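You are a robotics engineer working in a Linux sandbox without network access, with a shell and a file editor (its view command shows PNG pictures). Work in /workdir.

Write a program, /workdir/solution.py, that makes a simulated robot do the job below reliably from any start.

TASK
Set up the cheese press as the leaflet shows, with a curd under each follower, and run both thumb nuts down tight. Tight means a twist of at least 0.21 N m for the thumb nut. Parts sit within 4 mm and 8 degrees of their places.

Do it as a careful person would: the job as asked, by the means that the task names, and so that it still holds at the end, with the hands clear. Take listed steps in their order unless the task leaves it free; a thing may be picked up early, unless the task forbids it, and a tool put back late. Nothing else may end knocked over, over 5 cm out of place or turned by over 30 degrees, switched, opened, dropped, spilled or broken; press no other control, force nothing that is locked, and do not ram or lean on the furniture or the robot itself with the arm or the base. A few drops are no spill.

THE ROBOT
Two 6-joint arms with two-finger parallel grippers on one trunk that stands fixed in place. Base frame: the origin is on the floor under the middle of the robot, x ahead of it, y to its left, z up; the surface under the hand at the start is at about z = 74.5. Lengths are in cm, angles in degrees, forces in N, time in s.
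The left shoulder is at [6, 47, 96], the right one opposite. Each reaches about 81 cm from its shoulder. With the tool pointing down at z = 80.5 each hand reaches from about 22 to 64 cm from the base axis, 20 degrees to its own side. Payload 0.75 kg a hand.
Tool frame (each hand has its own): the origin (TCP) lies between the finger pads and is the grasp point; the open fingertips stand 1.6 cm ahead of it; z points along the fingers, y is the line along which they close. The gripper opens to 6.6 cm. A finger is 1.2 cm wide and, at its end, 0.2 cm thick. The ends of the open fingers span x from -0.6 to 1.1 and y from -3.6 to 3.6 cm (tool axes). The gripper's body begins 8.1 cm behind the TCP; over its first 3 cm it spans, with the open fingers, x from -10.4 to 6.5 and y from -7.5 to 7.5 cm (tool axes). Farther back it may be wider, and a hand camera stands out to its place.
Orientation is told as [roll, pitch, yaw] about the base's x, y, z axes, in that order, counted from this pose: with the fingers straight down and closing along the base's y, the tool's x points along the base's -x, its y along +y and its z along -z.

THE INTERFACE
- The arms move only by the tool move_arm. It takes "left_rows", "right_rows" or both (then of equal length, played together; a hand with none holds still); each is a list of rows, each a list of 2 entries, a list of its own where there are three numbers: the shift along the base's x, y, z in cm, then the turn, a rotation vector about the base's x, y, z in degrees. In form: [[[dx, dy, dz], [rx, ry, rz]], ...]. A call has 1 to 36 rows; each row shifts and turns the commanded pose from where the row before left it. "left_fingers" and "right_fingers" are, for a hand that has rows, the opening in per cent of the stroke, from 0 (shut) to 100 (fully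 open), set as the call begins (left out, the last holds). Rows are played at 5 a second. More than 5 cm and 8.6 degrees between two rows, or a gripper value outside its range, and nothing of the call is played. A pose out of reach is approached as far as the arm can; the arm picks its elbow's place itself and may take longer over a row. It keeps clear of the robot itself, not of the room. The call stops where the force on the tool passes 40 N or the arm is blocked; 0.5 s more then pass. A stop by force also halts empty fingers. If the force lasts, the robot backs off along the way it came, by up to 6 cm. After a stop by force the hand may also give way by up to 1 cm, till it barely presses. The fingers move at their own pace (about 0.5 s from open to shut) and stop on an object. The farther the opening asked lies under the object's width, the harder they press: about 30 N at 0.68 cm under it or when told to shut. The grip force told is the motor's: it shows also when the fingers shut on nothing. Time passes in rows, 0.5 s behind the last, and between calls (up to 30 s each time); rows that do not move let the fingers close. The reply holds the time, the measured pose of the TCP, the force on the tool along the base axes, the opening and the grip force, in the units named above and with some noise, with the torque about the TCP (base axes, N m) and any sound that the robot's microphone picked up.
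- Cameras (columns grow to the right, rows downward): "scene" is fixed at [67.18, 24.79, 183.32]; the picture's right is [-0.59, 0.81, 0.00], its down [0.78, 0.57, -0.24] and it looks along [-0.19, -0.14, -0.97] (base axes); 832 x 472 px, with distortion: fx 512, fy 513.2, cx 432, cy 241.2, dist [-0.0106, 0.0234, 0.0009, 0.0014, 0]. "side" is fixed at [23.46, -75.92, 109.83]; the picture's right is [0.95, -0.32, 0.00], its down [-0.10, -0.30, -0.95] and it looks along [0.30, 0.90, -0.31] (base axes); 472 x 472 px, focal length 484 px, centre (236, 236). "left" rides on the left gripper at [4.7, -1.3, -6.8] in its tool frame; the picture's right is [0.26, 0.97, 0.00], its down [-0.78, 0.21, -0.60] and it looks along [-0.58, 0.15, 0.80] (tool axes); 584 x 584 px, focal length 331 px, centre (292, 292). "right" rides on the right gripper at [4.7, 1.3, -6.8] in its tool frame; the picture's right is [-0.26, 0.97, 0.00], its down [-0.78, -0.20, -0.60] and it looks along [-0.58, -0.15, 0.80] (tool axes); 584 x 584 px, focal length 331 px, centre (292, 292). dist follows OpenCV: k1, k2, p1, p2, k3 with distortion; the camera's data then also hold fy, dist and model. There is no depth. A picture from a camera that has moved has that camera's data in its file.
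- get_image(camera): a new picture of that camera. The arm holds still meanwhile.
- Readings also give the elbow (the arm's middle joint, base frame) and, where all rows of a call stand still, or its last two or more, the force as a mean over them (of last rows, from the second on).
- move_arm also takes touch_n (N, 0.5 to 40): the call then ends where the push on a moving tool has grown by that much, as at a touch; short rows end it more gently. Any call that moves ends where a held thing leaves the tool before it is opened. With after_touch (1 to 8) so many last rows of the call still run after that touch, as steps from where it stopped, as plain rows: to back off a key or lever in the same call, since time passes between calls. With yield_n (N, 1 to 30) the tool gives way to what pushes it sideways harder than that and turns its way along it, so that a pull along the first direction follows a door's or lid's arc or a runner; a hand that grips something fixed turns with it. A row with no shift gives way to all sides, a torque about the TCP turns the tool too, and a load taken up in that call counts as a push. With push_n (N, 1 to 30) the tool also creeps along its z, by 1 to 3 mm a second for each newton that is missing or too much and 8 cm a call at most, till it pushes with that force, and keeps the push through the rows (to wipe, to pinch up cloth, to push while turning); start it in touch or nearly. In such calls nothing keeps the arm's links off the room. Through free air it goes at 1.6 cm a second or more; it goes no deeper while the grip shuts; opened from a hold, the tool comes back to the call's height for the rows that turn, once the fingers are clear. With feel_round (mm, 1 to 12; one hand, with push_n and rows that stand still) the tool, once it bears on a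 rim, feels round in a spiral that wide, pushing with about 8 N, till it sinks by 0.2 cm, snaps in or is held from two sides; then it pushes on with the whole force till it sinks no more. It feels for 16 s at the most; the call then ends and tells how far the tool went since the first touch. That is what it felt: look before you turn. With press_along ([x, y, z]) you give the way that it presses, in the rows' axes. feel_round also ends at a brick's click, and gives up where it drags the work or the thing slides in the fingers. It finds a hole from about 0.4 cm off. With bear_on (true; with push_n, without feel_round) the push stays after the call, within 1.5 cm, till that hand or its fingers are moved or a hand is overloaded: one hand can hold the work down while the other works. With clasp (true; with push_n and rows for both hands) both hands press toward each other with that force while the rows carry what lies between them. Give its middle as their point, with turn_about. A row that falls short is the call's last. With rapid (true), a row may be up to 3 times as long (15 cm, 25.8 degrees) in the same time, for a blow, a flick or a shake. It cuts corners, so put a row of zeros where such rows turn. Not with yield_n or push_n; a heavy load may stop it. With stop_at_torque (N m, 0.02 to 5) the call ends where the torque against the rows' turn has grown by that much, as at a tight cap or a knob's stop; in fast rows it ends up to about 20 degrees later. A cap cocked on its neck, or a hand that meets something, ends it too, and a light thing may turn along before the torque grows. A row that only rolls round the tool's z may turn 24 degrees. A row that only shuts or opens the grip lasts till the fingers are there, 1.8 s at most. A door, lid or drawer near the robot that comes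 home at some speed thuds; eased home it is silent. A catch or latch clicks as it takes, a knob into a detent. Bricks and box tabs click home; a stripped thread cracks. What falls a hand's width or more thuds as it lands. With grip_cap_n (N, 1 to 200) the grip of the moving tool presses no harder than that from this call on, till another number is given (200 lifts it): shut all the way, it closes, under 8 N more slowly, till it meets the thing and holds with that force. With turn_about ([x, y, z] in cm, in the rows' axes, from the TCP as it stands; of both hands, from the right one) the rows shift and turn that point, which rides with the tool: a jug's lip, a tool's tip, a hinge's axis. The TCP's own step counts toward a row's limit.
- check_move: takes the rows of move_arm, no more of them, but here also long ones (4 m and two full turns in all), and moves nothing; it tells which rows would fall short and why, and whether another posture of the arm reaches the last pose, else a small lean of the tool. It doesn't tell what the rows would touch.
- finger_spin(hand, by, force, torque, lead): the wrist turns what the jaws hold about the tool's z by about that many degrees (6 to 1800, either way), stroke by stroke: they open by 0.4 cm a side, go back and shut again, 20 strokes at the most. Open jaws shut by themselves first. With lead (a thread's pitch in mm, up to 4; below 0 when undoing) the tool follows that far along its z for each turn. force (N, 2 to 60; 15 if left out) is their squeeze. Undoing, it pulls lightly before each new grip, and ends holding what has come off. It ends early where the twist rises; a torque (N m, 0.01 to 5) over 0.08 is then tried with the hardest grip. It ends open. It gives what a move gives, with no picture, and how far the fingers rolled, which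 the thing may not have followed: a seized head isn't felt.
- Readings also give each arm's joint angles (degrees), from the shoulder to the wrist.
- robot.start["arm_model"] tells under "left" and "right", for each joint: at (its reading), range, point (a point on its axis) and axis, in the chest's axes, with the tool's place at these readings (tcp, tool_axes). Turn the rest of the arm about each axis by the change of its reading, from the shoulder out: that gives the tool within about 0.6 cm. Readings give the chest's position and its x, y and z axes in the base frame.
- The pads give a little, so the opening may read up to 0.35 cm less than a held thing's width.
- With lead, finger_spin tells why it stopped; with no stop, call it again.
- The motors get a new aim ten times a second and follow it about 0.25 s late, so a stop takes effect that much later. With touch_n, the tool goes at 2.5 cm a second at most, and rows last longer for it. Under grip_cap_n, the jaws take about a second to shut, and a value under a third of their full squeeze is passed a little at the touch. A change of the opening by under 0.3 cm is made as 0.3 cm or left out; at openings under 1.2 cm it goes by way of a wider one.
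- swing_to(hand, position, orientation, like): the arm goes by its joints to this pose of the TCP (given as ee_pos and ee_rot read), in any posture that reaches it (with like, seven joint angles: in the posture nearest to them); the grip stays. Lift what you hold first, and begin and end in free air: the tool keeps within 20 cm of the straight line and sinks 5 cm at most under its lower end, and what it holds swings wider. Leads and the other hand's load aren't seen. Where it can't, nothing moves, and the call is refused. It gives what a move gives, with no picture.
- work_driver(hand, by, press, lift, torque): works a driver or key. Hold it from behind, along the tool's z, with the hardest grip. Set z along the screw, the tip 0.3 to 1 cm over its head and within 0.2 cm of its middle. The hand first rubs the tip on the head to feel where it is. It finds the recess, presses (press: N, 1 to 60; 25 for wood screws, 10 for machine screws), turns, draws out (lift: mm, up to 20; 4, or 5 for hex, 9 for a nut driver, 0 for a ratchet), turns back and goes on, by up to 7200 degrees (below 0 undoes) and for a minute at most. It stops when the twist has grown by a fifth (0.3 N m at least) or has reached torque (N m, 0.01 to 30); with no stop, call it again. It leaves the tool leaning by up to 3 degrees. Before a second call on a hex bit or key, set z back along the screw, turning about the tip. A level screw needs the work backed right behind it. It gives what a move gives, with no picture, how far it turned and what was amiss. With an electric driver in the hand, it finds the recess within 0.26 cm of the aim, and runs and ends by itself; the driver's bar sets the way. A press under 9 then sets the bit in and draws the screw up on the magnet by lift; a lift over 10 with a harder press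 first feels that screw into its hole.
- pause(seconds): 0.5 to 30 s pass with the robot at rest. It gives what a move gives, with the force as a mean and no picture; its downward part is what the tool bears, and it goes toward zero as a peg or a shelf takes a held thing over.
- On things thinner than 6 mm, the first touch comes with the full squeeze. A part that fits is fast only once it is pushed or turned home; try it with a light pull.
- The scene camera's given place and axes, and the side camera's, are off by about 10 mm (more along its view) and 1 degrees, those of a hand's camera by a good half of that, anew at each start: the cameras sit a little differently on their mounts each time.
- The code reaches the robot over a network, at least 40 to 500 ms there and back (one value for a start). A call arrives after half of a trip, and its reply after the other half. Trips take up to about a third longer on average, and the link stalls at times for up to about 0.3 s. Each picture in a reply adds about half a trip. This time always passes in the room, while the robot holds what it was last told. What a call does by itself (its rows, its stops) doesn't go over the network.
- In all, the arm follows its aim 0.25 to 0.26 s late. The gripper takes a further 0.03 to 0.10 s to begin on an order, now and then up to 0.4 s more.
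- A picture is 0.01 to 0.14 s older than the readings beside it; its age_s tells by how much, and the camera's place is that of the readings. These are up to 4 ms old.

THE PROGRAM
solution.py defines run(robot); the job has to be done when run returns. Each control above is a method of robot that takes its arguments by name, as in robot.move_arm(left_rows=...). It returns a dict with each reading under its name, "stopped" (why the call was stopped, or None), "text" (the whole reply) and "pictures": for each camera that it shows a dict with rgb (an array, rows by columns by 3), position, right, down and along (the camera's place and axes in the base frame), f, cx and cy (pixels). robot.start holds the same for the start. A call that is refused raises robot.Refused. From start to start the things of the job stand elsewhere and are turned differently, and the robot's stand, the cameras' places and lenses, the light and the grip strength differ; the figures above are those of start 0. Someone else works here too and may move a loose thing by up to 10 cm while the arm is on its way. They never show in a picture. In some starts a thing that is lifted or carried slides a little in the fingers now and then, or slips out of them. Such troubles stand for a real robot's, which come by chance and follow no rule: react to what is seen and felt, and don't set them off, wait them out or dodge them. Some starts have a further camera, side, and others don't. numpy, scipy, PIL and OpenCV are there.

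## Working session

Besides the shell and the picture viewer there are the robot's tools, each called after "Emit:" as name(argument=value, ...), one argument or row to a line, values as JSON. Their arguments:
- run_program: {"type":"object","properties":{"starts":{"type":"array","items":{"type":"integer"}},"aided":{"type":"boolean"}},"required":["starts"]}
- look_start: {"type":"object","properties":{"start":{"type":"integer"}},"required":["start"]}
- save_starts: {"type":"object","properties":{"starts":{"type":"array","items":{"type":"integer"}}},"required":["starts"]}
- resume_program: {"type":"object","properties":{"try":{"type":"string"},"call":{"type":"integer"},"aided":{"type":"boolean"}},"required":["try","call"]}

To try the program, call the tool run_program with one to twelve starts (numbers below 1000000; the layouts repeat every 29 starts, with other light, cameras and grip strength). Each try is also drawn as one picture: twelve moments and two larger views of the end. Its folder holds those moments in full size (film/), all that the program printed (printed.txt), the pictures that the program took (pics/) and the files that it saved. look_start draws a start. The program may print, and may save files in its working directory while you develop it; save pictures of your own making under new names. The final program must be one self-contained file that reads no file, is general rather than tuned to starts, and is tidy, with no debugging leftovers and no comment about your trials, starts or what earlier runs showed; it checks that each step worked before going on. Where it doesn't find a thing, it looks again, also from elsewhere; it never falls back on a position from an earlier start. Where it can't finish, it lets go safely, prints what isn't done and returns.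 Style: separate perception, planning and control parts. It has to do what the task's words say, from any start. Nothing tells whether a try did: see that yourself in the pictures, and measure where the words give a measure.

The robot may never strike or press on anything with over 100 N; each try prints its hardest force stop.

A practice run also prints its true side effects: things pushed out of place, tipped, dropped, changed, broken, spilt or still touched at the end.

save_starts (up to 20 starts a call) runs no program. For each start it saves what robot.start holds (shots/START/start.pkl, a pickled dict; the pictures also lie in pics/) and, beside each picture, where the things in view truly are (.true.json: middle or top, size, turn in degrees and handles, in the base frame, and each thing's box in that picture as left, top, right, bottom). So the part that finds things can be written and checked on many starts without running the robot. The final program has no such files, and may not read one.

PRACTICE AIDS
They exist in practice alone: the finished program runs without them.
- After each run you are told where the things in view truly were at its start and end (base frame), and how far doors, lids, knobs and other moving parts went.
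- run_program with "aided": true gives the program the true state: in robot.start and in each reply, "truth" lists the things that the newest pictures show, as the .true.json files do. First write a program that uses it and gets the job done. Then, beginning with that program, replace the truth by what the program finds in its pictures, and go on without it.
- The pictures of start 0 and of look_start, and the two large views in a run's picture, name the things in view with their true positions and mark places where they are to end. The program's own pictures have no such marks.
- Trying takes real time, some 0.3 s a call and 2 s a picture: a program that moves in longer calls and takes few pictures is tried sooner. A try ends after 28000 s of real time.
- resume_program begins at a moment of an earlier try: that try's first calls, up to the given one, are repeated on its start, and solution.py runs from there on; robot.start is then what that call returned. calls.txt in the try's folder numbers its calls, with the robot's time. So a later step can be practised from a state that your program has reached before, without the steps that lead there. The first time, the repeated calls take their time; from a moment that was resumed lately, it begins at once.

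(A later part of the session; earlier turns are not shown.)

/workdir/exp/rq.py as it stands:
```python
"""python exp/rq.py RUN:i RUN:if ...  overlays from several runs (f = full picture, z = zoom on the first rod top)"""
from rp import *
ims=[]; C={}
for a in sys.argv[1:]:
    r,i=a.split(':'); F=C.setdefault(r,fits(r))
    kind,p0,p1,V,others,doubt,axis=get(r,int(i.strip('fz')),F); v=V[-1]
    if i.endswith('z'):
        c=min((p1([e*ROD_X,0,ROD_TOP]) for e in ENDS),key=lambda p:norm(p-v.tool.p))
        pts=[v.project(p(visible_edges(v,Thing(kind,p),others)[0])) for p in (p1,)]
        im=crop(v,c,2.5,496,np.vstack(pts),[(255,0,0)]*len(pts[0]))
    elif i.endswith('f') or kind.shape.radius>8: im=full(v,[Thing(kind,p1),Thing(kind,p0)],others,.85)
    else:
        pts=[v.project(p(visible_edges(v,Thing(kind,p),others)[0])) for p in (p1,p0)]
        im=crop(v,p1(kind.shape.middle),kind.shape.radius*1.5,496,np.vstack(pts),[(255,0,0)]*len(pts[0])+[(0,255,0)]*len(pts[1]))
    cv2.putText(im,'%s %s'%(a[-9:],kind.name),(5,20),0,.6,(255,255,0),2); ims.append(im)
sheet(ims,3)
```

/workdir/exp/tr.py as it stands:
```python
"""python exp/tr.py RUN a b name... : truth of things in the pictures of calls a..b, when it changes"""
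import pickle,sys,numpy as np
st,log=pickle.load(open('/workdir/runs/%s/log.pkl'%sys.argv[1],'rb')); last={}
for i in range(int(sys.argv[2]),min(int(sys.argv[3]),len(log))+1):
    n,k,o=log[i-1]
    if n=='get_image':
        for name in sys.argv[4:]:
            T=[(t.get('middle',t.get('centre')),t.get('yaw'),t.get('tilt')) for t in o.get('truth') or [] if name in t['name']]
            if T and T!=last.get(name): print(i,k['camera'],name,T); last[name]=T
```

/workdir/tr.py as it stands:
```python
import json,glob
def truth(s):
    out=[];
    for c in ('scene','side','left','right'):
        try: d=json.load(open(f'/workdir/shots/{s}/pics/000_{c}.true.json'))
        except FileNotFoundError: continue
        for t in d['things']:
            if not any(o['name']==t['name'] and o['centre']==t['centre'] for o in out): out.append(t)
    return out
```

Emit:
run_program(
  starts=[105,106,107,108,109,110,111,112,113,114,115,142],
  aided=true,
)

```text
start 105: the program ran to its end; ended at 1177 s after 585 calls; force stops 0; side effects: none; picture: runs/041_start105/film.png
truly, at the start (base frame, cm): cheese press base middle [52.7, 5.8, 83.3], turned -93.0 degrees; whey pan middle [65.2, 37.9, 76.3], turned 77.0 degrees; cheese mold middle [49.1, 42.4, 78.5], turned -88.0 degrees; cheese curd middle [55.5, -15.5, 77.5], turned -90.0 degrees; follower middle [45.9, -12.1, 77.7], turned 137.0 degrees; cheese mold middle [49.4, 32.4, 78.5], turned -88.0 degrees; cheese curd middle [55.5, -24.5, 77.5], turned -90.0 degrees; follower middle [35.3, -14.9, 76.7], turned -118.0 degrees; press bar middle [63.8, -24.0, 77.1], turned -90.0 degrees; press spring middle [65.9, 23.3, 77.0], turned -161.0 degrees; press spring middle [41.5, 22.6, 77.0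], turned -88.0 degrees; thumb nut middle [68.7, -31.6, 75.5], turned 83.0 degrees; thumb nut middle [43.3, -33.1, 76.3], turned 103.0 degrees; second cheese press parts board middle [53.5, -24.0, 75.4], turned -90.0 degrees; first cheese press parts board middle [52.9, 34.0, 75.6], turned -88.0 degrees
truly, at the end (base frame, cm): cheese press base middle [29.0, 2.1, 83.3], turned -92.0 degrees; whey pan middle [28.9, 2.1, 77.8], turned -92.0 degrees; cheese mold middle [28.8, -1.6, 80.4], turned -53.0 degrees; cheese curd middle [28.8, 5.7, 79.8], turned -91.0 degrees; follower middle [28.9, -1.5, 84.0], turned 117.0 degrees; cheese mold middle [29.0, 5.8, 80.4], turned 36.0 degrees; cheese curd middle [28.9, -1.7, 79.8], turned -73.0 degrees; follower middle [28.9, 5.7, 84.0], turned -160.0 degrees; press bar middle [29.0, 2.2, 87.1], turned -91.0 degrees; press spring middle [29.2, 11.8, 89.4], turned 51.0 degrees; press spring middle [28.7, -7.6, 89.4], turned 151.0 degrees; thumb nut middle [29.3, 11.8, 91.7], turned -119.0 degrees; thumb nut middle [28.7, -7.6, 91.7], turned -166.0 degrees; first cheese press parts board middle [52.9, 34.0, 75.6], turned -88.0 degrees; second cheese press parts board middle [53.5, -24.0, 75.4], turned -90.0 degrees
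The press is set up; the nuts bore 0.32 and 0.34 N m.

start 106: the program ran to its end; ended at 1490 s after 720 calls; force stops 0; side effects: none; picture: runs/041_start106/film.png
truly, at the start (base frame, cm): cheese press base middle [44.7, -0.4, 83.3], turned 6.0 degrees; whey pan middle [64.3, 35.6, 76.3], turned 156.0 degrees; cheese mold middle [57.8, 49.9, 78.0], turned -147.0 degrees; cheese curd middle [55.0, -15.5, 77.5], turned -89.0 degrees; follower middle [41.3, -13.8, 77.7], turned -77.0 degrees; cheese mold middle [47.6, 37.2, 78.5], turned -38.0 degrees; cheese curd middle [55.2, -24.4, 77.5], turned -89.0 degrees; follower middle [42.2, -22.4, 77.7], turned -38.0 degrees; press bar middle [63.5, -23.7, 77.1], turned -89.0 degrees; press spring middle [54.8, 22.8, 77.0], turned 88.0 degrees; press spring middle [44.5, 27.6, 77.0], turned -87.0 degrees; thumb nut middle [54.4, -30.7, 76.3], turned 113.0 degrees; thumb nut middle [38.6, -34.0, 75.8], turned -125.0 degrees; second cheese press parts board middle [53.2, -24.0, 75.4], turned -89.0 degrees; first cheese press parts board middle [53.2, 33.8, 75.6], turned -88.0 degrees
truly, at the end (base frame, cm): cheese press base middle [29.2, -3.1, 83.3], turned 60.0 degrees; whey pan middle [29.1, -3.0, 77.8], turned 60.0 degrees; cheese mold middle [30.9, 0.1, 80.4], turned 152.0 degrees; cheese curd middle [30.8, 0.0, 79.8], turned -140.0 degrees; follower middle [30.9, 0.0, 84.0], turned -145.0 degrees; cheese mold middle [27.3, -6.2, 80.4], turned -147.0 degrees; cheese curd middle [27.4, -6.2, 79.8], turned 66.0 degrees; follower middle [27.3, -6.3, 84.0], turned -67.0 degrees; press bar middle [29.2, -3.1, 87.1], turned -120.0 degrees; press spring middle [34.0, 5.3, 89.4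], turned 56.0 degrees; press spring middle [24.3, -11.6, 89.4], turned 141.0 degrees; thumb nut middle [24.3, -11.5, 91.7], turned -150.0 degrees; thumb nut middle [34.0, 5.3, 91.7], turned 123.0 degrees; first cheese press parts board middle [53.2, 33.8, 75.6], turned -88.0 degrees; second cheese press parts board middle [53.2, -24.0, 75.4], turned -89.0 degrees
Setback: the thumb nut is not where it was
Setback: the thumb nut is not where it was
The press is set up; the nuts bore 0.34 and 0.33 N m.

start 107: the program ran to its end; ended at 1390 s after 578 calls; force stops 0; side effects: none; picture: runs/041_start107/film.png
truly, at the start (base frame, cm): cheese press base middle [45.0, 2.4, 83.3], turned 10.0 degrees; whey pan middle [61.0, 34.0, 76.3], turned -90.0 degrees; cheese mold middle [54.0, 49.7, 78.1], turned -99.0 degrees; cheese curd middle [55.5, -15.5, 77.5], turned -90.0 degrees; follower middle [46.2, -20.8, 77.7], turned -57.0 degrees; cheese mold middle [49.7, 38.3, 78.5], turned -1.0 degrees; cheese curd middle [55.5, -24.5, 77.5], turned -90.0 degrees; follower middle [36.8, -18.1, 77.2], turned -44.0 degrees; press bar middle [63.8, -24.0, 77.1], turned -90.0 degrees; press spring middle [66.9, 21.9, 77.0], turned 162.0 degrees; press spring middle [36.2, 19.3, 76.0], turned -158.0 degrees; thumb nut middle [59.0, -38.2, 75.9], turned -9.0 degrees; thumb nut middle [38.6, -33.6, 75.8], turned 101.0 degrees; first cheese press parts board middle [53.5, 34.0, 75.6], turned -90.0 degrees; second cheese press parts board middle [53.5, -24.0, 75.4], turned -90.0 degrees
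truly, at the end (base frame, cm): cheese press base middle [30.2, -0.4, 83.3], turned 64.0 degrees; whey pan middle [30.2, -0.4, 77.8], turned -116.0 degrees; cheese mold middle [31.8, 2.9, 80.4], turned -158.0 degrees; cheese curd middle [31.7, 2.9, 79.8], turned -103.0 degrees; follower middle [31.8, 3.0, 84.0], turned 36.0 degrees; cheese mold middle [28.6, -3.7, 80.4], turned -69.0 degrees; cheese curd middle [28.7, -3.8, 79.8], turned -40.0 degrees; follower middle [28.6, -3.7, 84.0], turned 82.0 degrees; press bar middle [30.3, -0.4, 87.1], turned -116.0 degrees; press spring middle [34.5, 8.2, 89.4], turned 95.0 degrees; press spring middle [25.9, -9.2, 89.4], turned -91.0 degrees; thumb nut middle [26.0, -9.1, 91.7], turned -10.0 degrees; thumb nut middle [34.5, 8.3, 91.7], turned 35.0 degrees; first cheese press parts board middle [53.5, 34.0, 75.6], turned -90.0 degrees; second cheese press parts board middle [53.5, -24.0, 75.4], turned -90.0 degrees
The press is set up; the nuts bore 0.32 and 0.32 N m.

start 108: the program ran to its end; ended at 1261 s after 588 calls; force stops 0; side effects: none; picture: runs/041_start108/film.png
truly, at the start (base frame, cm): cheese press base middle [46.9, 6.8, 83.3], turned 36.0 degrees; whey pan middle [63.8, 37.8, 76.3], turned 83.0 degrees; cheese mold middle [49.5, 47.9, 78.5], turned -65.0 degrees; cheese curd middle [53.1, -10.8, 77.5], turned -25.0 degrees; follower middle [45.5, -15.5, 77.7], turned -90.0 degrees; cheese mold middle [50.3, 32.9, 78.5], turned -91.0 degrees; cheese curd middle [55.5, -24.5, 77.5], turned -90.0 degrees; follower middle [43.7, -23.2, 77.7], turned 7.0 degrees; press bar middle [63.8, -24.0, 77.1], turned -90.0 degrees; press spring middle [48.7, 24.9, 77.0], turned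 124.0 degrees; press spring middle [36.7, 27.4, 76.0], turned 161.0 degrees; thumb nut middle [50.2, -38.7, 75.5], turned -171.0 degrees; thumb nut middle [41.4, -29.8, 76.3], turned -164.0 degrees; second cheese press parts board middle [53.5, -24.0, 75.4], turned -90.0 degrees
truly, at the end (base frame, cm): cheese press base middle [28.9, -0.1, 83.3], turned 83.0 degrees; whey pan middle [28.8, 0.0, 77.8], turned -97.0 degrees; cheese mold middle [28.4, -3.7, 80.4], turned 70.0 degrees; cheese curd middle [29.3, 3.4, 79.8], turned -20.0 degrees; follower middle [29.2, 3.6, 84.0], turned -113.0 degrees; cheese mold middle [29.2, 3.6, 80.4], turned -102.0 degrees; cheese curd middle [28.4, -3.6, 79.8], turned -77.0 degrees; follower middle [28.4, -3.7, 84.0], turned -9.0 degrees; press bar middle [28.9, 0.0, 87.1], turned -96.0 degrees; press spring middle [30.0, 9.5, 89.4], turned 90.0 degrees; press spring middle [27.8, -9.7, 89.4], turned -161.0 degrees; thumb nut middle [30.0, 9.5, 91.7], turned 10.0 degrees; thumb nut middle [27.8, -9.8, 91.7], turned -35.0 degrees; first cheese press parts board middle [53.8, 34.4, 75.6], turned -91.0 degrees; second cheese press parts board middle [53.5, -24.0, 75.4], turned -90.0 degrees
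The press is set up; the nuts bore 0.34 and 0.34 N m.

start 109: the program ran to its end; ended at 1789 s after 890 calls; force stops 0; side effects: none; picture: runs/041_start109/film.png
truly, at the start (base frame, cm): cheese press base middle [56.5, 0.0, 83.3], turned -90.0 degrees; whey pan middle [70.7, 30.6, 76.3], turned 148.0 degrees; cheese mold middle [55.6, 37.2, 78.5], turned -93.0 degrees; cheese curd middle [61.3, -18.0, 77.5], turned -131.0 degrees; follower middle [45.5, -16.8, 77.7], turned -93.0 degrees; cheese mold middle [53.2, 27.6, 78.5], turned 23.0 degrees; cheese curd middle [60.5, -29.5, 77.5], turned -90.0 degrees; follower middle [39.8, -27.4, 76.7], turned -17.0 degrees; press bar middle [68.8, -29.0, 77.1], turned -90.0 degrees; press spring middle [52.5, 15.9, 77.0], turned -94.0 degrees; press spring middle [48.9, 12.4, 75.4], turned 168.0 degrees; thumb nut middle [56.8, -38.9, 76.3], turned -71.0 degrees; thumb nut middle [53.3, -31.2, 76.3], turned -45.0 degrees; first cheese press parts board middle [58.7, 28.5, 75.6], turned -93.0 degrees
truly, at the end (base frame, cm): cheese press base middle [29.5, 0.0, 83.3], turned -100.0 degrees; whey pan middle [29.5, -0.1, 77.8], turned -100.0 degrees; cheese mold middle [30.1, 3.5, 80.4], turned 82.0 degrees; cheese curd middle [29.9, 3.4, 79.8], turned -122.0 degrees; follower middle [28.8, -3.9, 84.0], turned 56.0 degrees; cheese mold middle [28.9, -3.8, 80.4], turned 11.0 degrees; cheese curd middle [28.8, -3.7, 79.8], turned 152.0 degrees; follower middle [30.1, 3.5, 84.0], turned -25.0 degrees; press bar middle [29.6, 0.0, 87.1], turned 80.0 degrees; press spring middle [27.9, -9.6, 89.4], turned 162.0 degrees; press spring middle [31.2, 9.4, 89.4], turned -107.0 degrees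; thumb nut middle [31.2, 9.5, 91.7], turned -38.0 degrees; thumb nut middle [27.9, -9.6, 91.7], turned 5.0 degrees; first cheese press parts board middle [58.7, 28.5, 75.6], turned -93.0 degrees; second cheese press parts board middle [58.5, -29.0, 75.4], turned -90.0 degrees
Setback: the follower is not where it was
Setback: the spring does not go into its place
Setback: the thumb nut is not where it was
The press is set up; the nuts bore 0.33 and 0.32 N m.

start 110: the program ran to its end; ended at 1596 s after 749 calls; force stops 0; side effects: none; picture: runs/041_start110/film.png
truly, at the start (base frame, cm): cheese press base middle [49.5, 8.7, 83.3], turned -87.0 degrees; whey pan middle [64.8, 45.5, 76.3], turned -95.0 degrees; cheese mold middle [48.8, 51.8, 78.5], turned -176.0 degrees; cheese curd middle [53.2, -9.9, 77.5], turned 141.0 degrees; follower middle [35.1, -15.7, 76.7], turned -50.0 degrees; cheese mold middle [51.7, 35.4, 78.5], turned -10.0 degrees; cheese curd middle [55.5, -19.5, 77.5], turned -90.0 degrees; follower middle [45.5, -19.5, 77.7], turned -90.0 degrees; press bar middle [68.3, -24.1, 76.4], turned -67.0 degrees; press spring middle [62.2, 23.1, 75.4], turned 4.0 degrees; press spring middle [45.0, 33.1, 77.0], turned -177.0 degrees; thumb nut middle [52.5, -33.3, 75.8], turned -110.0 degrees; thumb nut middle [47.1, -34.2, 75.3], turned 166.0 degrees; second cheese press parts board middle [53.5, -19.0, 75.4], turned -90.0 degrees; first cheese press parts board middle [53.5, 39.0, 75.6], turned -90.0 degrees
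truly, at the end (base frame, cm): cheese press base middle [29.2, 2.5, 83.3], turned -85.0 degrees; whey pan middle [29.2, 2.6, 77.8], turned 94.0 degrees; cheese mold middle [28.8, 6.2, 80.4], turned -4.0 degrees; cheese curd middle [28.8, 6.1, 79.8], turned 147.0 degrees; follower middle [29.4, -1.0, 84.0], turned -64.0 degrees; cheese mold middle [29.4, -1.1, 80.4], turned -23.0 degrees; cheese curd middle [29.3, -1.2, 79.8], turned 72.0 degrees; follower middle [28.9, 6.3, 84.0], turned 4.0 degrees; press bar middle [29.2, 2.5, 87.1], turned -85.0 degrees; press spring middle [28.3, 12.2, 89.4], turned -172.0 degrees; press spring middle [30.0, -7.1, 89.4], turned 179.0 degrees; thumb nut middle [28.4, 12.2, 91.7], turned -43.0 degrees; thumb nut middle [30.0, -7.1, 91.7], turned -160.0 degrees; first cheese press parts board middle [53.5, 39.0, 75.6], turned -90.0 degrees; second cheese press parts board middle [53.5, -19.0, 75.4], turned -90.0 degrees
Setback: a move was stopped in row 7 (right hand): the held thing left the tool; the commanded pose is now the measured one
Setback: the follower is not where it was
Setback: a move was stopped in row 6 (right hand): the held thing left the tool; the commanded pose is now the measured one
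The press is set up; the nuts bore 0.32 and 0.34 N m.

start 111: the program ran to its end; ended at 1288 s after 645 calls; force stops 0; side effects: none; picture: runs/041_start111/film.png
truly, at the start (base frame, cm): cheese press base middle [47.7, 4.2, 83.3], turned 30.0 degrees; whey pan middle [61.0, 34.0, 76.3], turned -90.0 degrees; cheese mold middle [50.3, 45.8, 78.5], turned 125.0 degrees; cheese curd middle [50.0, -35.7, 77.5], turned 102.0 degrees; follower middle [47.1, -12.8, 77.7], turned -71.0 degrees; cheese mold middle [48.8, 36.1, 78.5], turned -178.0 degrees; cheese curd middle [55.5, -24.5, 77.5], turned -90.0 degrees; follower middle [36.0, -19.5, 76.7], turned 129.0 degrees; press bar middle [63.8, -24.0, 77.1], turned -90.0 degrees; press spring middle [59.6, 49.8, 75.4], turned 3.0 degrees; press spring middle [36.7, 27.9, 76.0], turned 49.0 degrees; thumb nut middle [49.5, -25.4, 76.3], turned -173.0 degrees; thumb nut middle [36.8, -26.8, 75.3], turned 21.0 degrees; second cheese press parts board middle [53.5, -24.0, 75.4], turned -90.0 degrees; first cheese press parts board middle [53.5, 34.0, 75.6], turned -90.0 degrees
truly, at the end (base frame, cm): cheese press base middle [29.5, 0.5, 83.3], turned 92.0 degrees; whey pan middle [29.5, 0.6, 77.8], turned 91.0 degrees; cheese mold middle [29.5, -3.2, 80.4], turned 8.0 degrees; cheese curd middle [29.4, -3.1, 79.8], turned -47.0 degrees; follower middle [29.5, -3.2, 84.0], turned -66.0 degrees; cheese mold middle [29.3, 4.2, 80.4], turned -128.0 degrees; cheese curd middle [29.2, 4.2, 79.8], turned 84.0 degrees; follower middle [29.3, 4.3, 84.0], turned -95.0 degrees; press bar middle [29.4, 0.6, 87.1], turned -88.0 degrees; press spring middle [29.2, 10.1, 89.4], turned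 127.0 degrees; press spring middle [29.7, -9.2, 89.4], turned 45.0 degrees; thumb nut middle [29.3, 10.2, 91.7], turned -162.0 degrees; thumb nut middle [29.8, -9.2, 91.7], turned 152.0 degrees; first cheese press parts board middle [53.5, 34.0, 75.6], turned -90.0 degrees; second cheese press parts board middle [53.5, -24.0, 75.4], turned -90.0 degrees
Setback: a move was stopped in row 4 (left hand): the held thing left the tool; the commanded pose is now the measured one
The press is set up; the nuts bore 0.32 and 0.33 N m.

start 112: the program ran to its end; ended at 1554 s after 713 calls; force stops 0; side effects: none; picture: runs/041_start112/film.png
truly, at the start (base frame, cm): cheese press base middle [55.2, 8.4, 83.3], turned 168.0 degrees; whey pan middle [61.4, 34.5, 76.3], turned -90.0 degrees; cheese mold middle [56.6, 47.2, 78.5], turned 175.0 degrees; cheese curd middle [55.5, -15.5, 77.5], turned -90.0 degrees; follower middle [47.8, -11.4, 77.7], turned -1.0 degrees; cheese mold middle [48.3, 39.0, 78.5], turned -80.0 degrees; cheese curd middle [55.5, -24.5, 77.5], turned -90.0 degrees; follower middle [36.0, -18.4, 76.7], turned -92.0 degrees; press bar middle [63.8, -24.0, 77.1], turned -90.0 degrees; press spring middle [65.2, 23.7, 77.0], turned -100.0 degrees; press spring middle [37.5, 25.2, 76.0], turned 51.0 degrees; thumb nut middle [55.5, -33.0, 76.3], turned -90.0 degrees; thumb nut middle [42.3, -34.9, 76.3], turned -19.0 degrees; second cheese press parts board middle [53.5, -24.0, 75.4], turned -90.0 degrees; first cheese press parts board middle [53.9, 34.5, 75.6], turned -90.0 degrees
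truly, at the end (base frame, cm): cheese press base middle [27.8, 4.4, 83.3], turned -100.0 degrees; whey pan middle [27.8, 4.4, 77.8], turned -101.0 degrees; cheese mold middle [28.5, 8.1, 80.4], turned -39.0 degrees; cheese curd middle [27.1, 1.0, 79.8], turned 151.0 degrees; follower middle [28.5, 8.2, 84.0], turned 155.0 degrees; cheese mold middle [27.1, 0.8, 80.4], turned -101.0 degrees; cheese curd middle [28.4, 8.3, 79.8], turned -138.0 degrees; follower middle [27.1, 0.8, 84.0], turned -123.0 degrees; press bar middle [27.8, 4.3, 87.1], turned -101.0 degrees; press spring middle [26.0, -5.2, 89.4], turned -173.0 degrees; press spring middle [29.6, 13.9, 89.4], turned 46.0 degrees; thumb nut middle [29.6, 13.9, 91.7], turned -40.0 degrees; thumb nut middle [26.0, -5.2, 91.7], turned 6.0 degrees; first cheese press parts board middle [53.9, 34.5, 75.6], turned -90.0 degrees; second cheese press parts board middle [53.5, -24.0, 75.4], turned -90.0 degrees
Setback: the base is not where it was
Setback: the thumb nut is not where it was
The press is set up; the nuts bore 0.32 and 0.35 N m.

start 113: the program ran to its end; ended at 1351 s after 612 calls; force stops 0; side effects: none; picture: runs/041_start113/film.png
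truly, at the start (base frame, cm): cheese press base middle [48.0, 7.5, 83.3], turned -50.0 degrees; whey pan middle [66.1, 42.3, 76.3], turned -40.0 degrees; cheese mold middle [47.5, 44.8, 78.5], turned -85.0 degrees; cheese curd middle [51.6, -14.5, 77.5], turned 175.0 degrees; follower middle [36.2, -16.6, 76.7], turned -7.0 degrees; cheese mold middle [50.3, 35.4, 78.5], turned -90.0 degrees; cheese curd middle [55.5, -24.5, 77.5], turned -90.0 degrees; follower middle [44.1, -17.9, 77.7], turned -173.0 degrees; press bar middle [68.3, -32.4, 76.0], turned -90.0 degrees; press spring middle [49.4, 24.6, 77.0], turned -27.0 degrees; press spring middle [45.4, 23.8, 77.0], turned 40.0 degrees; thumb nut middle [53.3, -30.9, 76.3], turned 84.0 degrees; thumb nut middle [48.4, -36.6, 76.3], turned -162.0 degrees; second cheese press parts board middle [53.5, -24.0, 75.4], turned -90.0 degrees; first cheese press parts board middle [53.8, 36.9, 75.6], turned -90.0 degrees
truly, at the end (base frame, cm): cheese press base middle [30.1, 2.4, 83.3], turned 95.0 degrees; whey pan middle [30.0, 2.4, 77.8], turned 95.0 degrees; cheese mold middle [29.7, 6.0, 80.4], turned 29.0 degrees; cheese curd middle [29.8, 6.1, 79.8], turned 106.0 degrees; follower middle [30.3, -1.4, 84.0], turned -16.0 degrees; cheese mold middle [30.3, -1.4, 80.4], turned -50.0 degrees; cheese curd middle [30.2, -1.6, 79.8], turned -71.0 degrees; follower middle [29.7, 5.9, 84.0], turned -42.0 degrees; press bar middle [30.1, 2.3, 87.1], turned 95.0 degrees; press spring middle [29.2, 12.0, 89.4], turned 28.0 degrees; press spring middle [31.0, -7.3, 89.4], turned -92.0 degrees; thumb nut middle [29.2, 12.0, 91.7], turned -159.0 degrees; thumb nut middle [31.0, -7.3, 91.7], turned -157.0 degrees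; first cheese press parts board middle [53.8, 36.9, 75.6], turned -90.0 degrees; second cheese press parts board middle [53.5, -24.0, 75.4], turned -90.0 degrees
The press is set up; the nuts bore 0.34 and 0.32 N m.

start 114: the program ran to its end; ended at 1475 s after 712 calls; force stops 0; side effects: none; picture: runs/041_start114/film.png
truly, at the start (base frame, cm): cheese press base middle [52.3, 9.3, 83.3], turned 0.0 degrees; whey pan middle [61.0, 39.3, 76.3], turned -88.0 degrees; cheese mold middle [50.5, 52.3, 78.5], turned -98.0 degrees; cheese curd middle [55.5, -10.5, 77.5], turned -90.0 degrees; follower middle [34.9, -13.1, 76.7], turned -148.0 degrees; cheese mold middle [48.1, 39.1, 78.5], turned 101.0 degrees; cheese curd middle [53.6, -22.4, 77.5], turned 26.0 degrees; follower middle [46.2, -13.4, 77.7], turned -174.0 degrees; press bar middle [63.8, -19.0, 77.1], turned -90.0 degrees; press spring middle [52.2, 22.6, 75.4], turned -175.0 degrees; press spring middle [43.2, 23.0, 75.4], turned 3.0 degrees; thumb nut middle [56.9, -29.7, 76.3], turned 88.0 degrees; thumb nut middle [47.7, -30.1, 76.3], turned 50.0 degrees; second cheese press parts board middle [53.5, -19.0, 75.4], turned -90.0 degrees; first cheese press parts board middle [53.5, 39.1, 75.6], turned -88.0 degrees
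truly, at the end (base frame, cm): cheese press base middle [28.2, 2.8, 83.3], turned 86.0 degrees; whey pan middle [28.1, 2.8, 77.8], turned 86.0 degrees; cheese mold middle [27.8, -0.9, 80.4], turned -74.0 degrees; cheese curd middle [28.3, 6.5, 79.8], turned -133.0 degrees; follower middle [27.8, -1.0, 84.0], turned 46.0 degrees; cheese mold middle [28.3, 6.4, 80.4], turned -87.0 degrees; cheese curd middle [27.8, -1.0, 79.8], turned 40.0 degrees; follower middle [28.3, 6.4, 84.0], turned 82.0 degrees; press bar middle [28.2, 2.8, 87.1], turned -94.0 degrees; press spring middle [28.9, 12.4, 89.4], turned -131.0 degrees; press spring middle [27.4, -6.9, 89.4], turned 64.0 degrees; thumb nut middle [27.5, -6.9, 91.7], turned 148.0 degrees; thumb nut middle [28.9, 12.5, 91.7], turned 57.0 degrees; first cheese press parts board middle [53.5, 39.1, 75.6], turned -88.0 degrees; second cheese press parts board middle [53.5, -19.0, 75.4], turned -90.0 degrees
Setback: the curd is not where it was
Setback: a move was stopped in row 7 (left hand): the held thing left the tool; the commanded pose is now the measured one
The press is set up; the nuts bore 0.39 and 0.32 N m.

start 115: the program ran to its end; ended at 1422 s after 686 calls; force stops 0; side effects: none; picture: runs/041_start115/film.png
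truly, at the start (base frame, cm): cheese press base middle [51.5, 0.3, 83.3], turned -1.0 degrees; whey pan middle [66.3, 35.7, 76.3], turned -101.0 degrees; cheese mold middle [52.5, 40.8, 78.5], turned -92.0 degrees; cheese curd middle [52.6, -23.7, 77.5], turned 8.0 degrees; follower middle [44.2, -27.2, 77.7], turned 69.0 degrees; cheese mold middle [48.4, 26.0, 78.5], turned -161.0 degrees; cheese curd middle [50.2, -37.9, 77.5], turned -40.0 degrees; follower middle [34.8, -26.8, 76.7], turned -55.0 degrees; press bar middle [62.5, -28.1, 77.1], turned -86.0 degrees; press spring middle [60.6, 22.6, 77.0], turned -154.0 degrees; press spring middle [47.0, 16.8, 77.0], turned 36.0 degrees; thumb nut middle [58.8, -39.6, 76.3], turned -175.0 degrees; thumb nut middle [41.1, -42.8, 76.3], turned -116.0 degrees; second cheese press parts board middle [52.2, -28.8, 75.4], turned -86.0 degrees
truly, at the end (base frame, cm): cheese press base middle [32.5, 3.7, 83.3], turned 67.0 degrees; whey pan middle [32.5, 3.7, 77.8], turned -113.0 degrees; cheese mold middle [34.0, 7.2, 80.4], turned 66.0 degrees; cheese curd middle [31.0, 0.4, 79.8], turned 116.0 degrees; follower middle [34.0, 7.2, 84.0], turned 156.0 degrees; cheese mold middle [31.1, 0.4, 80.4], turned -170.0 degrees; cheese curd middle [34.0, 7.4, 79.8], turned -92.0 degrees; follower middle [31.1, 0.5, 84.0], turned 63.0 degrees; press bar middle [32.6, 3.6, 87.1], turned -113.0 degrees; press spring middle [28.7, -5.3, 89.4], turned 122.0 degrees; press spring middle [36.3, 12.6, 89.4], turned -22.0 degrees; thumb nut middle [28.7, -5.2, 91.7], turned -100.0 degrees; thumb nut middle [36.3, 12.6, 91.7], turned -143.0 degrees; second cheese press parts board middle [52.2, -28.8, 75.4], turned -86.0 degrees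; first cheese press parts board middle [53.7, 29.6, 75.6], turned -91.0 degrees
Setback: the base is not where it was
The press is set up; the nuts bore 0.34 and 0.37 N m.

start 142: the program ran to its end; ended at 1449 s after 616 calls; force stops 0; side effects: none; picture: runs/041_start142/film.png
truly, at the start (base frame, cm): cheese press base middle [48.0, 7.5, 83.3], turned -50.0 degrees; whey pan middle [66.1, 42.3, 76.3], turned -40.0 degrees; cheese mold middle [47.5, 44.8, 78.5], turned -85.0 degrees; cheese curd middle [51.6, -14.5, 77.5], turned 175.0 degrees; follower middle [36.2, -16.6, 76.7], turned -7.0 degrees; cheese mold middle [50.3, 35.4, 78.5], turned -90.0 degrees; cheese curd middle [55.5, -24.5, 77.5], turned -90.0 degrees; follower middle [44.1, -17.9, 77.7], turned -173.0 degrees; press bar middle [68.3, -32.4, 76.0], turned -90.0 degrees; press spring middle [49.4, 24.6, 77.0], turned -27.0 degrees; press spring middle [45.4, 23.8, 77.0], turned 40.0 degrees; thumb nut middle [53.3, -30.9, 76.3], turned 84.0 degrees; thumb nut middle [48.4, -36.6, 76.3], turned -162.0 degrees; second cheese press parts board middle [53.5, -24.0, 75.4], turned -90.0 degrees; first cheese press parts board middle [53.8, 36.9, 75.6], turned -90.0 degrees
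truly, at the end (base frame, cm): cheese press base middle [31.5, 1.9, 83.3], turned -83.0 degrees; whey pan middle [31.5, 1.9, 77.8], turned -83.0 degrees; cheese mold middle [31.8, -1.7, 80.4], turned -109.0 degrees; cheese curd middle [31.1, 5.4, 79.8], turned 124.0 degrees; follower middle [31.8, -1.7, 84.0], turned -22.0 degrees; cheese mold middle [31.0, 5.5, 80.4], turned 57.0 degrees; cheese curd middle [31.7, -1.6, 79.8], turned -87.0 degrees; follower middle [31.0, 5.5, 84.0], turned -68.0 degrees; press bar middle [31.4, 1.9, 87.1], turned -83.0 degrees; press spring middle [30.3, 11.5, 89.4], turned -36.0 degrees; press spring middle [32.7, -7.8, 89.4], turned -89.0 degrees; thumb nut middle [32.7, -7.7, 91.7], turned 111.0 degrees; thumb nut middle [30.3, 11.5, 91.7], turned -154.0 degrees; first cheese press parts board middle [53.8, 36.9, 75.6], turned -90.0 degrees; second cheese press parts board middle [53.5, -24.0, 75.4], turned -90.0 degrees
The press is set up; the nuts bore 0.32 and 0.40 N m.
```

```bash
cd /workdir; for s in 106 109 112; do echo "=== $s"; grep -v "stopped: None" runs/041_start$s/dev.txt | grep -B6 -A0 SETBACK | sed -E 's/ +/ /g' | cut -c1-150; done
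```

```text
=== 106
 fit#163 thumb nut n1 sup 0.38 k8/13 moved [-0.66 -0.1 -0.01] turned [0. 0. 0.9] tilt 0.7 at [27.46 -9.18 92.2 ]
 play [450 884s] right rows 1 free False at [27.32 -9.17 92.58] off [-0.13 0. -0.01] F [0.5, 3.0, -5.0]
 roll -270.0 open 4.4 -> j6 -124.9 twist -0.01 w 4.40 F [0.9, 1.3, -1.2]
 !call 452 move_arm t 892.6 stopped: stopped in row 11 (right hand): the held thing left the tool; the commanded pose is now th 
 roll 270.0 open 0.0 -> j6 77.7 twist 0.01 w 0.00 F [0.2, -4.6, -2.1]
 fit#164 thumb nut n1 sup 0.16 k-1/13 moved [0. 0. 0.] turned [0. 0. 0.] tilt 0.7 at [27.45 -9.17 92.13] FAILED
[455 894s] SETBACK the thumb nut is not where it was
--
 errors [ 0.09 0.27 0.42 -1.53 2.13 -0.51 -0.35 0.34 0.48 -0.58 0.01 -0.06 -0.01 -0.01 -0.02]
checkpoint 499 time 974.4 cpu 201
[499 974s] TIGHTEN
[500 1007s] REACH right thumb nut lean 0 roll 0 p [0. 0. 1.2] cost 0.1 tool tilt 0
 fit#168 base n1 sup 0.63 k0/2 moved [ 0.04 -0.07 0.04] turned [ 0. -0. 0.2] tilt 0.1 at [30.13 -1.57 83.34]
 fit#169 thumb nut n1 sup 0.70 k13/14 moved [0.04 0.03 0.06] turned [ -0.8 -2. -21.8] tilt 2.2 at [ 25.38 -10.17 92.22]
[503 1014s] SETBACK the thumb nut has been moved
--
 roll 270.0 open 0.0 -> j6 146.5 twist -0.03 w 2.92 F [-1.0, -3.4, -0.9]
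 fit#174 thumb nut n1 sup 0.37 k8/13 moved [-0.75 -0.06 0.01] turned [-0. 0.1 -0.4] tilt 0.9 at [ 24.61 -10.24 92.11]
 play [516 1036s] right rows 1 free False at [ 24.78 -10.16 92.46] off [ 0.16 0.07 -0.04] F [-0.9, -3.6, -7.2]
 roll -270.0 open 4.4 -> j6 -122.0 twist 0.03 w 4.46 F [-1.5, -2.5, -0.4]
 roll 270.0 open 0.0 -> j6 146.5 twist 0.05 w 2.89 F [-1.3, -2.9, -2.5]
 fit#175 thumb nut n1 sup 0.11 k-1/13 moved [0. 0. 0.] turned [0. 0. 0.] tilt 0.9 at [ 24.62 -10.25 92.02] FAILED
[520 1044s] SETBACK the thumb nut is not where it was
=== 109
 fit#86 mold n1 sup 0.79 k0/1 moved [ 0.04 -0.1 0.05] turned [0.3 0.7 0. ] tilt 2.1 at [29.04 -4.22 80.13]
 fit#87 follower n1 sup 0.63 k0/2 moved [-0.05 -0.24 -0.01] turned [-0.1 -0.2 0. ] tilt 0.2 at [29.06 -4.4 83.82]
 PUT off [-0.14 -0. -0.02] tilt 0.2
checkpoint 267 time 531.2 cpu 100
[267 531s] REACH right follower lean 0 roll 0 p [0.3 0. 3.6] cost 0.0 tool tilt 0
 fit#88 follower n1 sup 0.03 k-1/14 moved [0. 0. 0.] turned [0. 0. 0.] tilt 0.0 at [ 40.7 -27.11 76.81] FAILED
[270 539s] SETBACK the follower is not where it was
--
 fit#155 base n1 sup 0.63 k0/2 moved [0.04 0.02 0.01] turned [ 0. 0. -0.1] tilt 0.5 at [29.22 -0.51 83.38]
 fit#156 spring n1 sup 0.54 k5/14 moved [-0. -0.01 0. ] turned [0. 0.2 0. ] tilt 0.6 at [29.49 9.03 94.51]
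 fit#157 base n2 sup 0.63 k0/2 moved [0.02 0.02 0.01] turned [ 0. 0. -0.] tilt 0.5 at [29.24 -0.49 83.39]
 settle left: 1 calls, miss 0.09 -> 0.05 off [ 0.02 -0.05 -0.02] rot [ 0. -0. -0.]
 play [476 942s] left rows 4 free False at [30.67 9.78 94.53] off [ 0.13 -0.13 1.56] F [-8.7, 9.7, 11.8]
 play [477 944s] left rows 4 free False at [30.78 9.73 94.48] off [ 0.22 -0.14 2.01] F [-2.9, 4.9, 14.6]
[478 946s] SETBACK the spring does not go into its place
--
 play [753 1526s] left rows 1 free False at [30.23 9.55 92.41] off [-0.04 0.24 0.04] F [-3.8, 5.1, -3.7]
 play [754 1527s] left rows 1 free False at [30.36 9.38 92.42] off [0.09 0.07 0.02] F [-1.8, 2.6, -2.1]
 roll -135.0 open 4.4 -> j6 -3.5 twist -0.01 w 4.44 F [-1.1, 2.1, -1.4]
 !call 756 move_arm t 1544.5 stopped: stopped in row 35 (left hand): the torque grew by the amount asked; the commanded pose is 
 roll 135.0 open 0.0 -> j6 129.5 twist -0.09 w 2.97 F [-1.6, 3.3, 0.2]
 fit#228 thumb nut n1 sup 0.09 k-1/13 moved [0. 0. 0.] turned [0. 0. 0.] tilt 1.4 at [30.27 9.33 91.93] FAILED
[759 1546s] SETBACK the thumb nut is not where it was
=== 112
 roll 0.7 open 0.0 -> j6 63.1 twist 0.30 w 2.98 F [-2.7, 3.1, -1.1]
 roll 0.8 open 0.0 -> j6 63.9 twist 0.31 w 2.98 F [2.7, -2.5, 1.5]
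 roll 0.7 open 0.0 -> j6 64.6 twist 0.31 w 2.98 F [-2.6, 3.2, -0.4]
 roll 0.7 open 0.0 -> j6 65.6 twist 0.29 w 2.98 F [1.2, -3.5, 2.7]
 roll 0.9 open 0.0 -> j6 66.2 twist 0.38 w 2.98 F [1.6, -3.1, 0.8]
 fit#167 base n1 sup 0.19 k-1/14 moved [0. 0. 0.] turned [0. 0. 0.] tilt 0.3 at [30.42 1.16 83.26] FAILED
[499 1048s] SETBACK the base is not where it was
--
 fit#181 thumb nut n1 sup 0.39 k8/13 moved [-0.72 -0.16 0.02] turned [-0. 0.1 -1.1] tilt 0.3 at [29.29 -4.04 92.37]
 play [571 1218s] right rows 1 free False at [29.16 -4.04 92.81] off [-0.15 -0.01 0.01] F [-5.2, -5.8, -9.2]
 roll -270.0 open 4.4 -> j6 -118.0 twist 0.02 w 4.45 F [3.1, 7.0, 2.0]
 !call 573 move_arm t 1226.0 stopped: stopped in row 11 (right hand): the torque grew by the amount asked; the commanded pose is 
 roll 270.0 open 0.0 -> j6 71.9 twist -0.09 w 2.81 F [-1.0, -0.5, -0.3]
 fit#182 thumb nut n1 sup 0.14 k-1/13 moved [0. 0. 0.] turned [0. 0. 0.] tilt 0.3 at [29.3 -4.04 92.3 ] FAILED
[576 1228s] SETBACK the thumb nut is not where it was
--
 errors [-0.07 -0.29 -0.26 -0.92 -0.56 0.65 -0.59 -0.16 0.12 0.1 -0.27 0.03 0.01 0. -0. ]
checkpoint 622 time 1319.3 cpu 229
[622 1319s] TIGHTEN
[623 1353s] REACH right thumb nut lean 0 roll 0 p [0. 0. 1.2] cost 0.1 tool tilt 0
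 fit#186 base n1 sup 0.68 k0/2 moved [-0.01 -0.05 0.03] turned [ 0. -0. 0.1] tilt 0.2 at [29.37 4.99 83.37]
 fit#187 thumb nut n1 sup 0.65 k13/14 moved [ 0.04 -0.06 -0.03] turned [-1.4 1.4 -8.3] tilt 2.0 at [28.2 -4.73 92.34]
[626 1360s] SETBACK the thumb nut has been moved
```

```bash
cd /workdir; export OMP_NUM_THREADS=1; for s in 106 112 109; do echo "== $s"; grep -A200 TIGHTEN runs/041_start$s/dev.txt | grep -E "thumb nut n|SETB|TIGHT " | sed -E 's/ +/ /g; s/thumb nut//; s/turned.*at/at/' | cut -c1-90 | head -12; done; python exp/tr.py 041_start106 440 455 nut; python exp/rq.py 041_start106:162 041_start106:163 041_start106:174 041_start112:181 041_start109:227 041_start109:228
```

```text
== 106
 fit#159  n1 sup 0.56 k0/2 moved [-0.14 -0.01 -0.01] at [28.26 -9.07 92.5 ]
 fit#160  n2 sup 0.58 k0/2 moved [-0.02 0.02 -0.08] at [28.24 -9.05 92.42]
 fit#161  n1 sup 0.60 k0/1 moved [-0.01 0.01 -0.04] at [28.23 -9.04 92.38]
 fit#162  n1 sup 0.43 k11/13 moved [-0.13 -0.02 -0.03] at [28.11 -9.08 92.3 ]
 fit#163  n1 sup 0.38 k8/13 moved [-0.66 -0.1 -0.01] at [27.46 -9.18 92.2 ]
 fit#164  n1 sup 0.16 k-1/13 moved [0. 0. 0.] at [27.45 -9.17 92.13] FAILED
[455 894s] SETBACK the  is not where it was
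 fit#166  n4 sup 0.37 k-1/14 moved [0. 0. 0.] at [34.75 7.04 92.61] FAILED
 fit#167  n2 sup 0.56 k13/14 moved [0.16 0.05 0.08] at [ 25.43 -10.05 92.21]
 fit#169  n1 sup 0.70 k13/14 moved [0.04 0.03 0.06] at [ 25.38 -10.17 92.22]
[503 1014s] SETBACK the  has been moved
 fit#171  n1 sup 0.61 k0/2 moved [-0.01 0.06 -0.04] at [ 25.38 -10.16 92.19]
== 112
 fit#155  n1 sup 0.72 k0/2 moved [0.06 0.12 0.02] at [30.43 10.13 92.46]
 fit#156  n2 sup 0.72 k0/2 moved [ 0.01 -0.01 -0.02] at [30.44 10.13 92.44]
 fit#157  n1 sup 0.72 k0/1 moved [ 0. -0.01 0. ] at [30.44 10.12 92.44]
 fit#158  n1 sup 0.64 k0/1 moved [-0.06 0.01 0.01] at [30.35 10.14 92.36]
 fit#159  n1 sup 0.66 k0/1 moved [0.01 0. 0.01] at [30.36 10.12 92.28]
 fit#160  n1 sup 0.63 k0/1 moved [-0.16 0.08 -0.01] at [30.22 10.21 92.17]
 fit#161  n1 sup 0.60 k0/1 moved [-0.13 0.04 -0.02] at [30.09 10.26 92.06]
 fit#162  n1 sup 0.64 k8/13 moved [-0.09 0.7 0.03] at [29.98 10.96 92. ]
 fit#163  n1 sup 0.68 k0/1 moved [-0.04 0.01 -0.01] at [29.93 10.95 91.89]
 fit#164  n1 sup 0.60 k0/1 moved [ 0. -0.03 0. ] at [29.95 10.95 91.85]
 fit#165  n1 sup 0.62 k0/1 moved [-0.02 0.05 -0.03] at [29.94 10.98 91.78]
 fit#166  n1 sup 0.55 k9/13 moved [ 0.07 -0.06 0.02] at [29.99 10.92 91.78]
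== 109
 fit#204  n1 sup 0.69 k0/2 moved [0.07 0.13 0. ] at [29.04 -9.98 92.21]
 fit#205  n2 sup 0.64 k0/2 moved [-0.02 0. 0.03] at [29.02 -9.98 92.24]
 fit#206  n1 sup 0.59 k0/1 moved [-0.01 0. 0.01] at [29.02 -9.98 92.25]
 fit#207  n1 sup 0.48 k6/13 moved [ 0. -0.16 0.01] at [ 29.01 -10.16 92.16]
 fit#208  n1 sup 0.49 k6/13 moved [0.02 0. 0.01] at [ 29.05 -10.17 92.08]
 fit#209  n1 sup 0.46 k5/13 moved [-0.15 -0.06 -0. ] at [ 28.91 -10.22 91.98]
 fit#210  n1 sup 0.48 k9/13 moved [ 0.02 -0.01 -0.03] at [ 28.92 -10.21 91.86]
 fit#211  n1 sup 0.47 k10/13 moved [ 0. -0.09 0.03] at [ 28.91 -10.32 91.8 ]
 fit#212  n1 sup 0.52 k0/13 moved [-0.09 -0.01 0. ] at [ 28.83 -10.34 91.71]
 fit#213  n1 sup 0.49 k7/13 moved [-0.16 -0.21 -0.02] at [ 28.66 -10.54 91.64]
 fit#214  n1 sup 0.55 k0/13 moved [-0.15 -0.18 0.01] at [ 28.53 -10.72 91.6 ]
 fit#215  n1 sup 0.67 k0/1 moved [ 0.06 -0.02 0. ] at [ 28.59 -10.75 91.57]
445 right nut [([28.9, -8.8, 92.3], 98.0, 0), ([36.3, 9.1, 92.4], -60.0, 0)]
449 right nut [([28.3, -8.9, 92.2], -169.0, 0), ([36.2, 8.8, 92.4], -62.0, 0)]
455 right nut [([26.3, -10.0, 92.2], -129.0, 0), ([35.4, 7.1, 92.4], -66.0, 0)]
```

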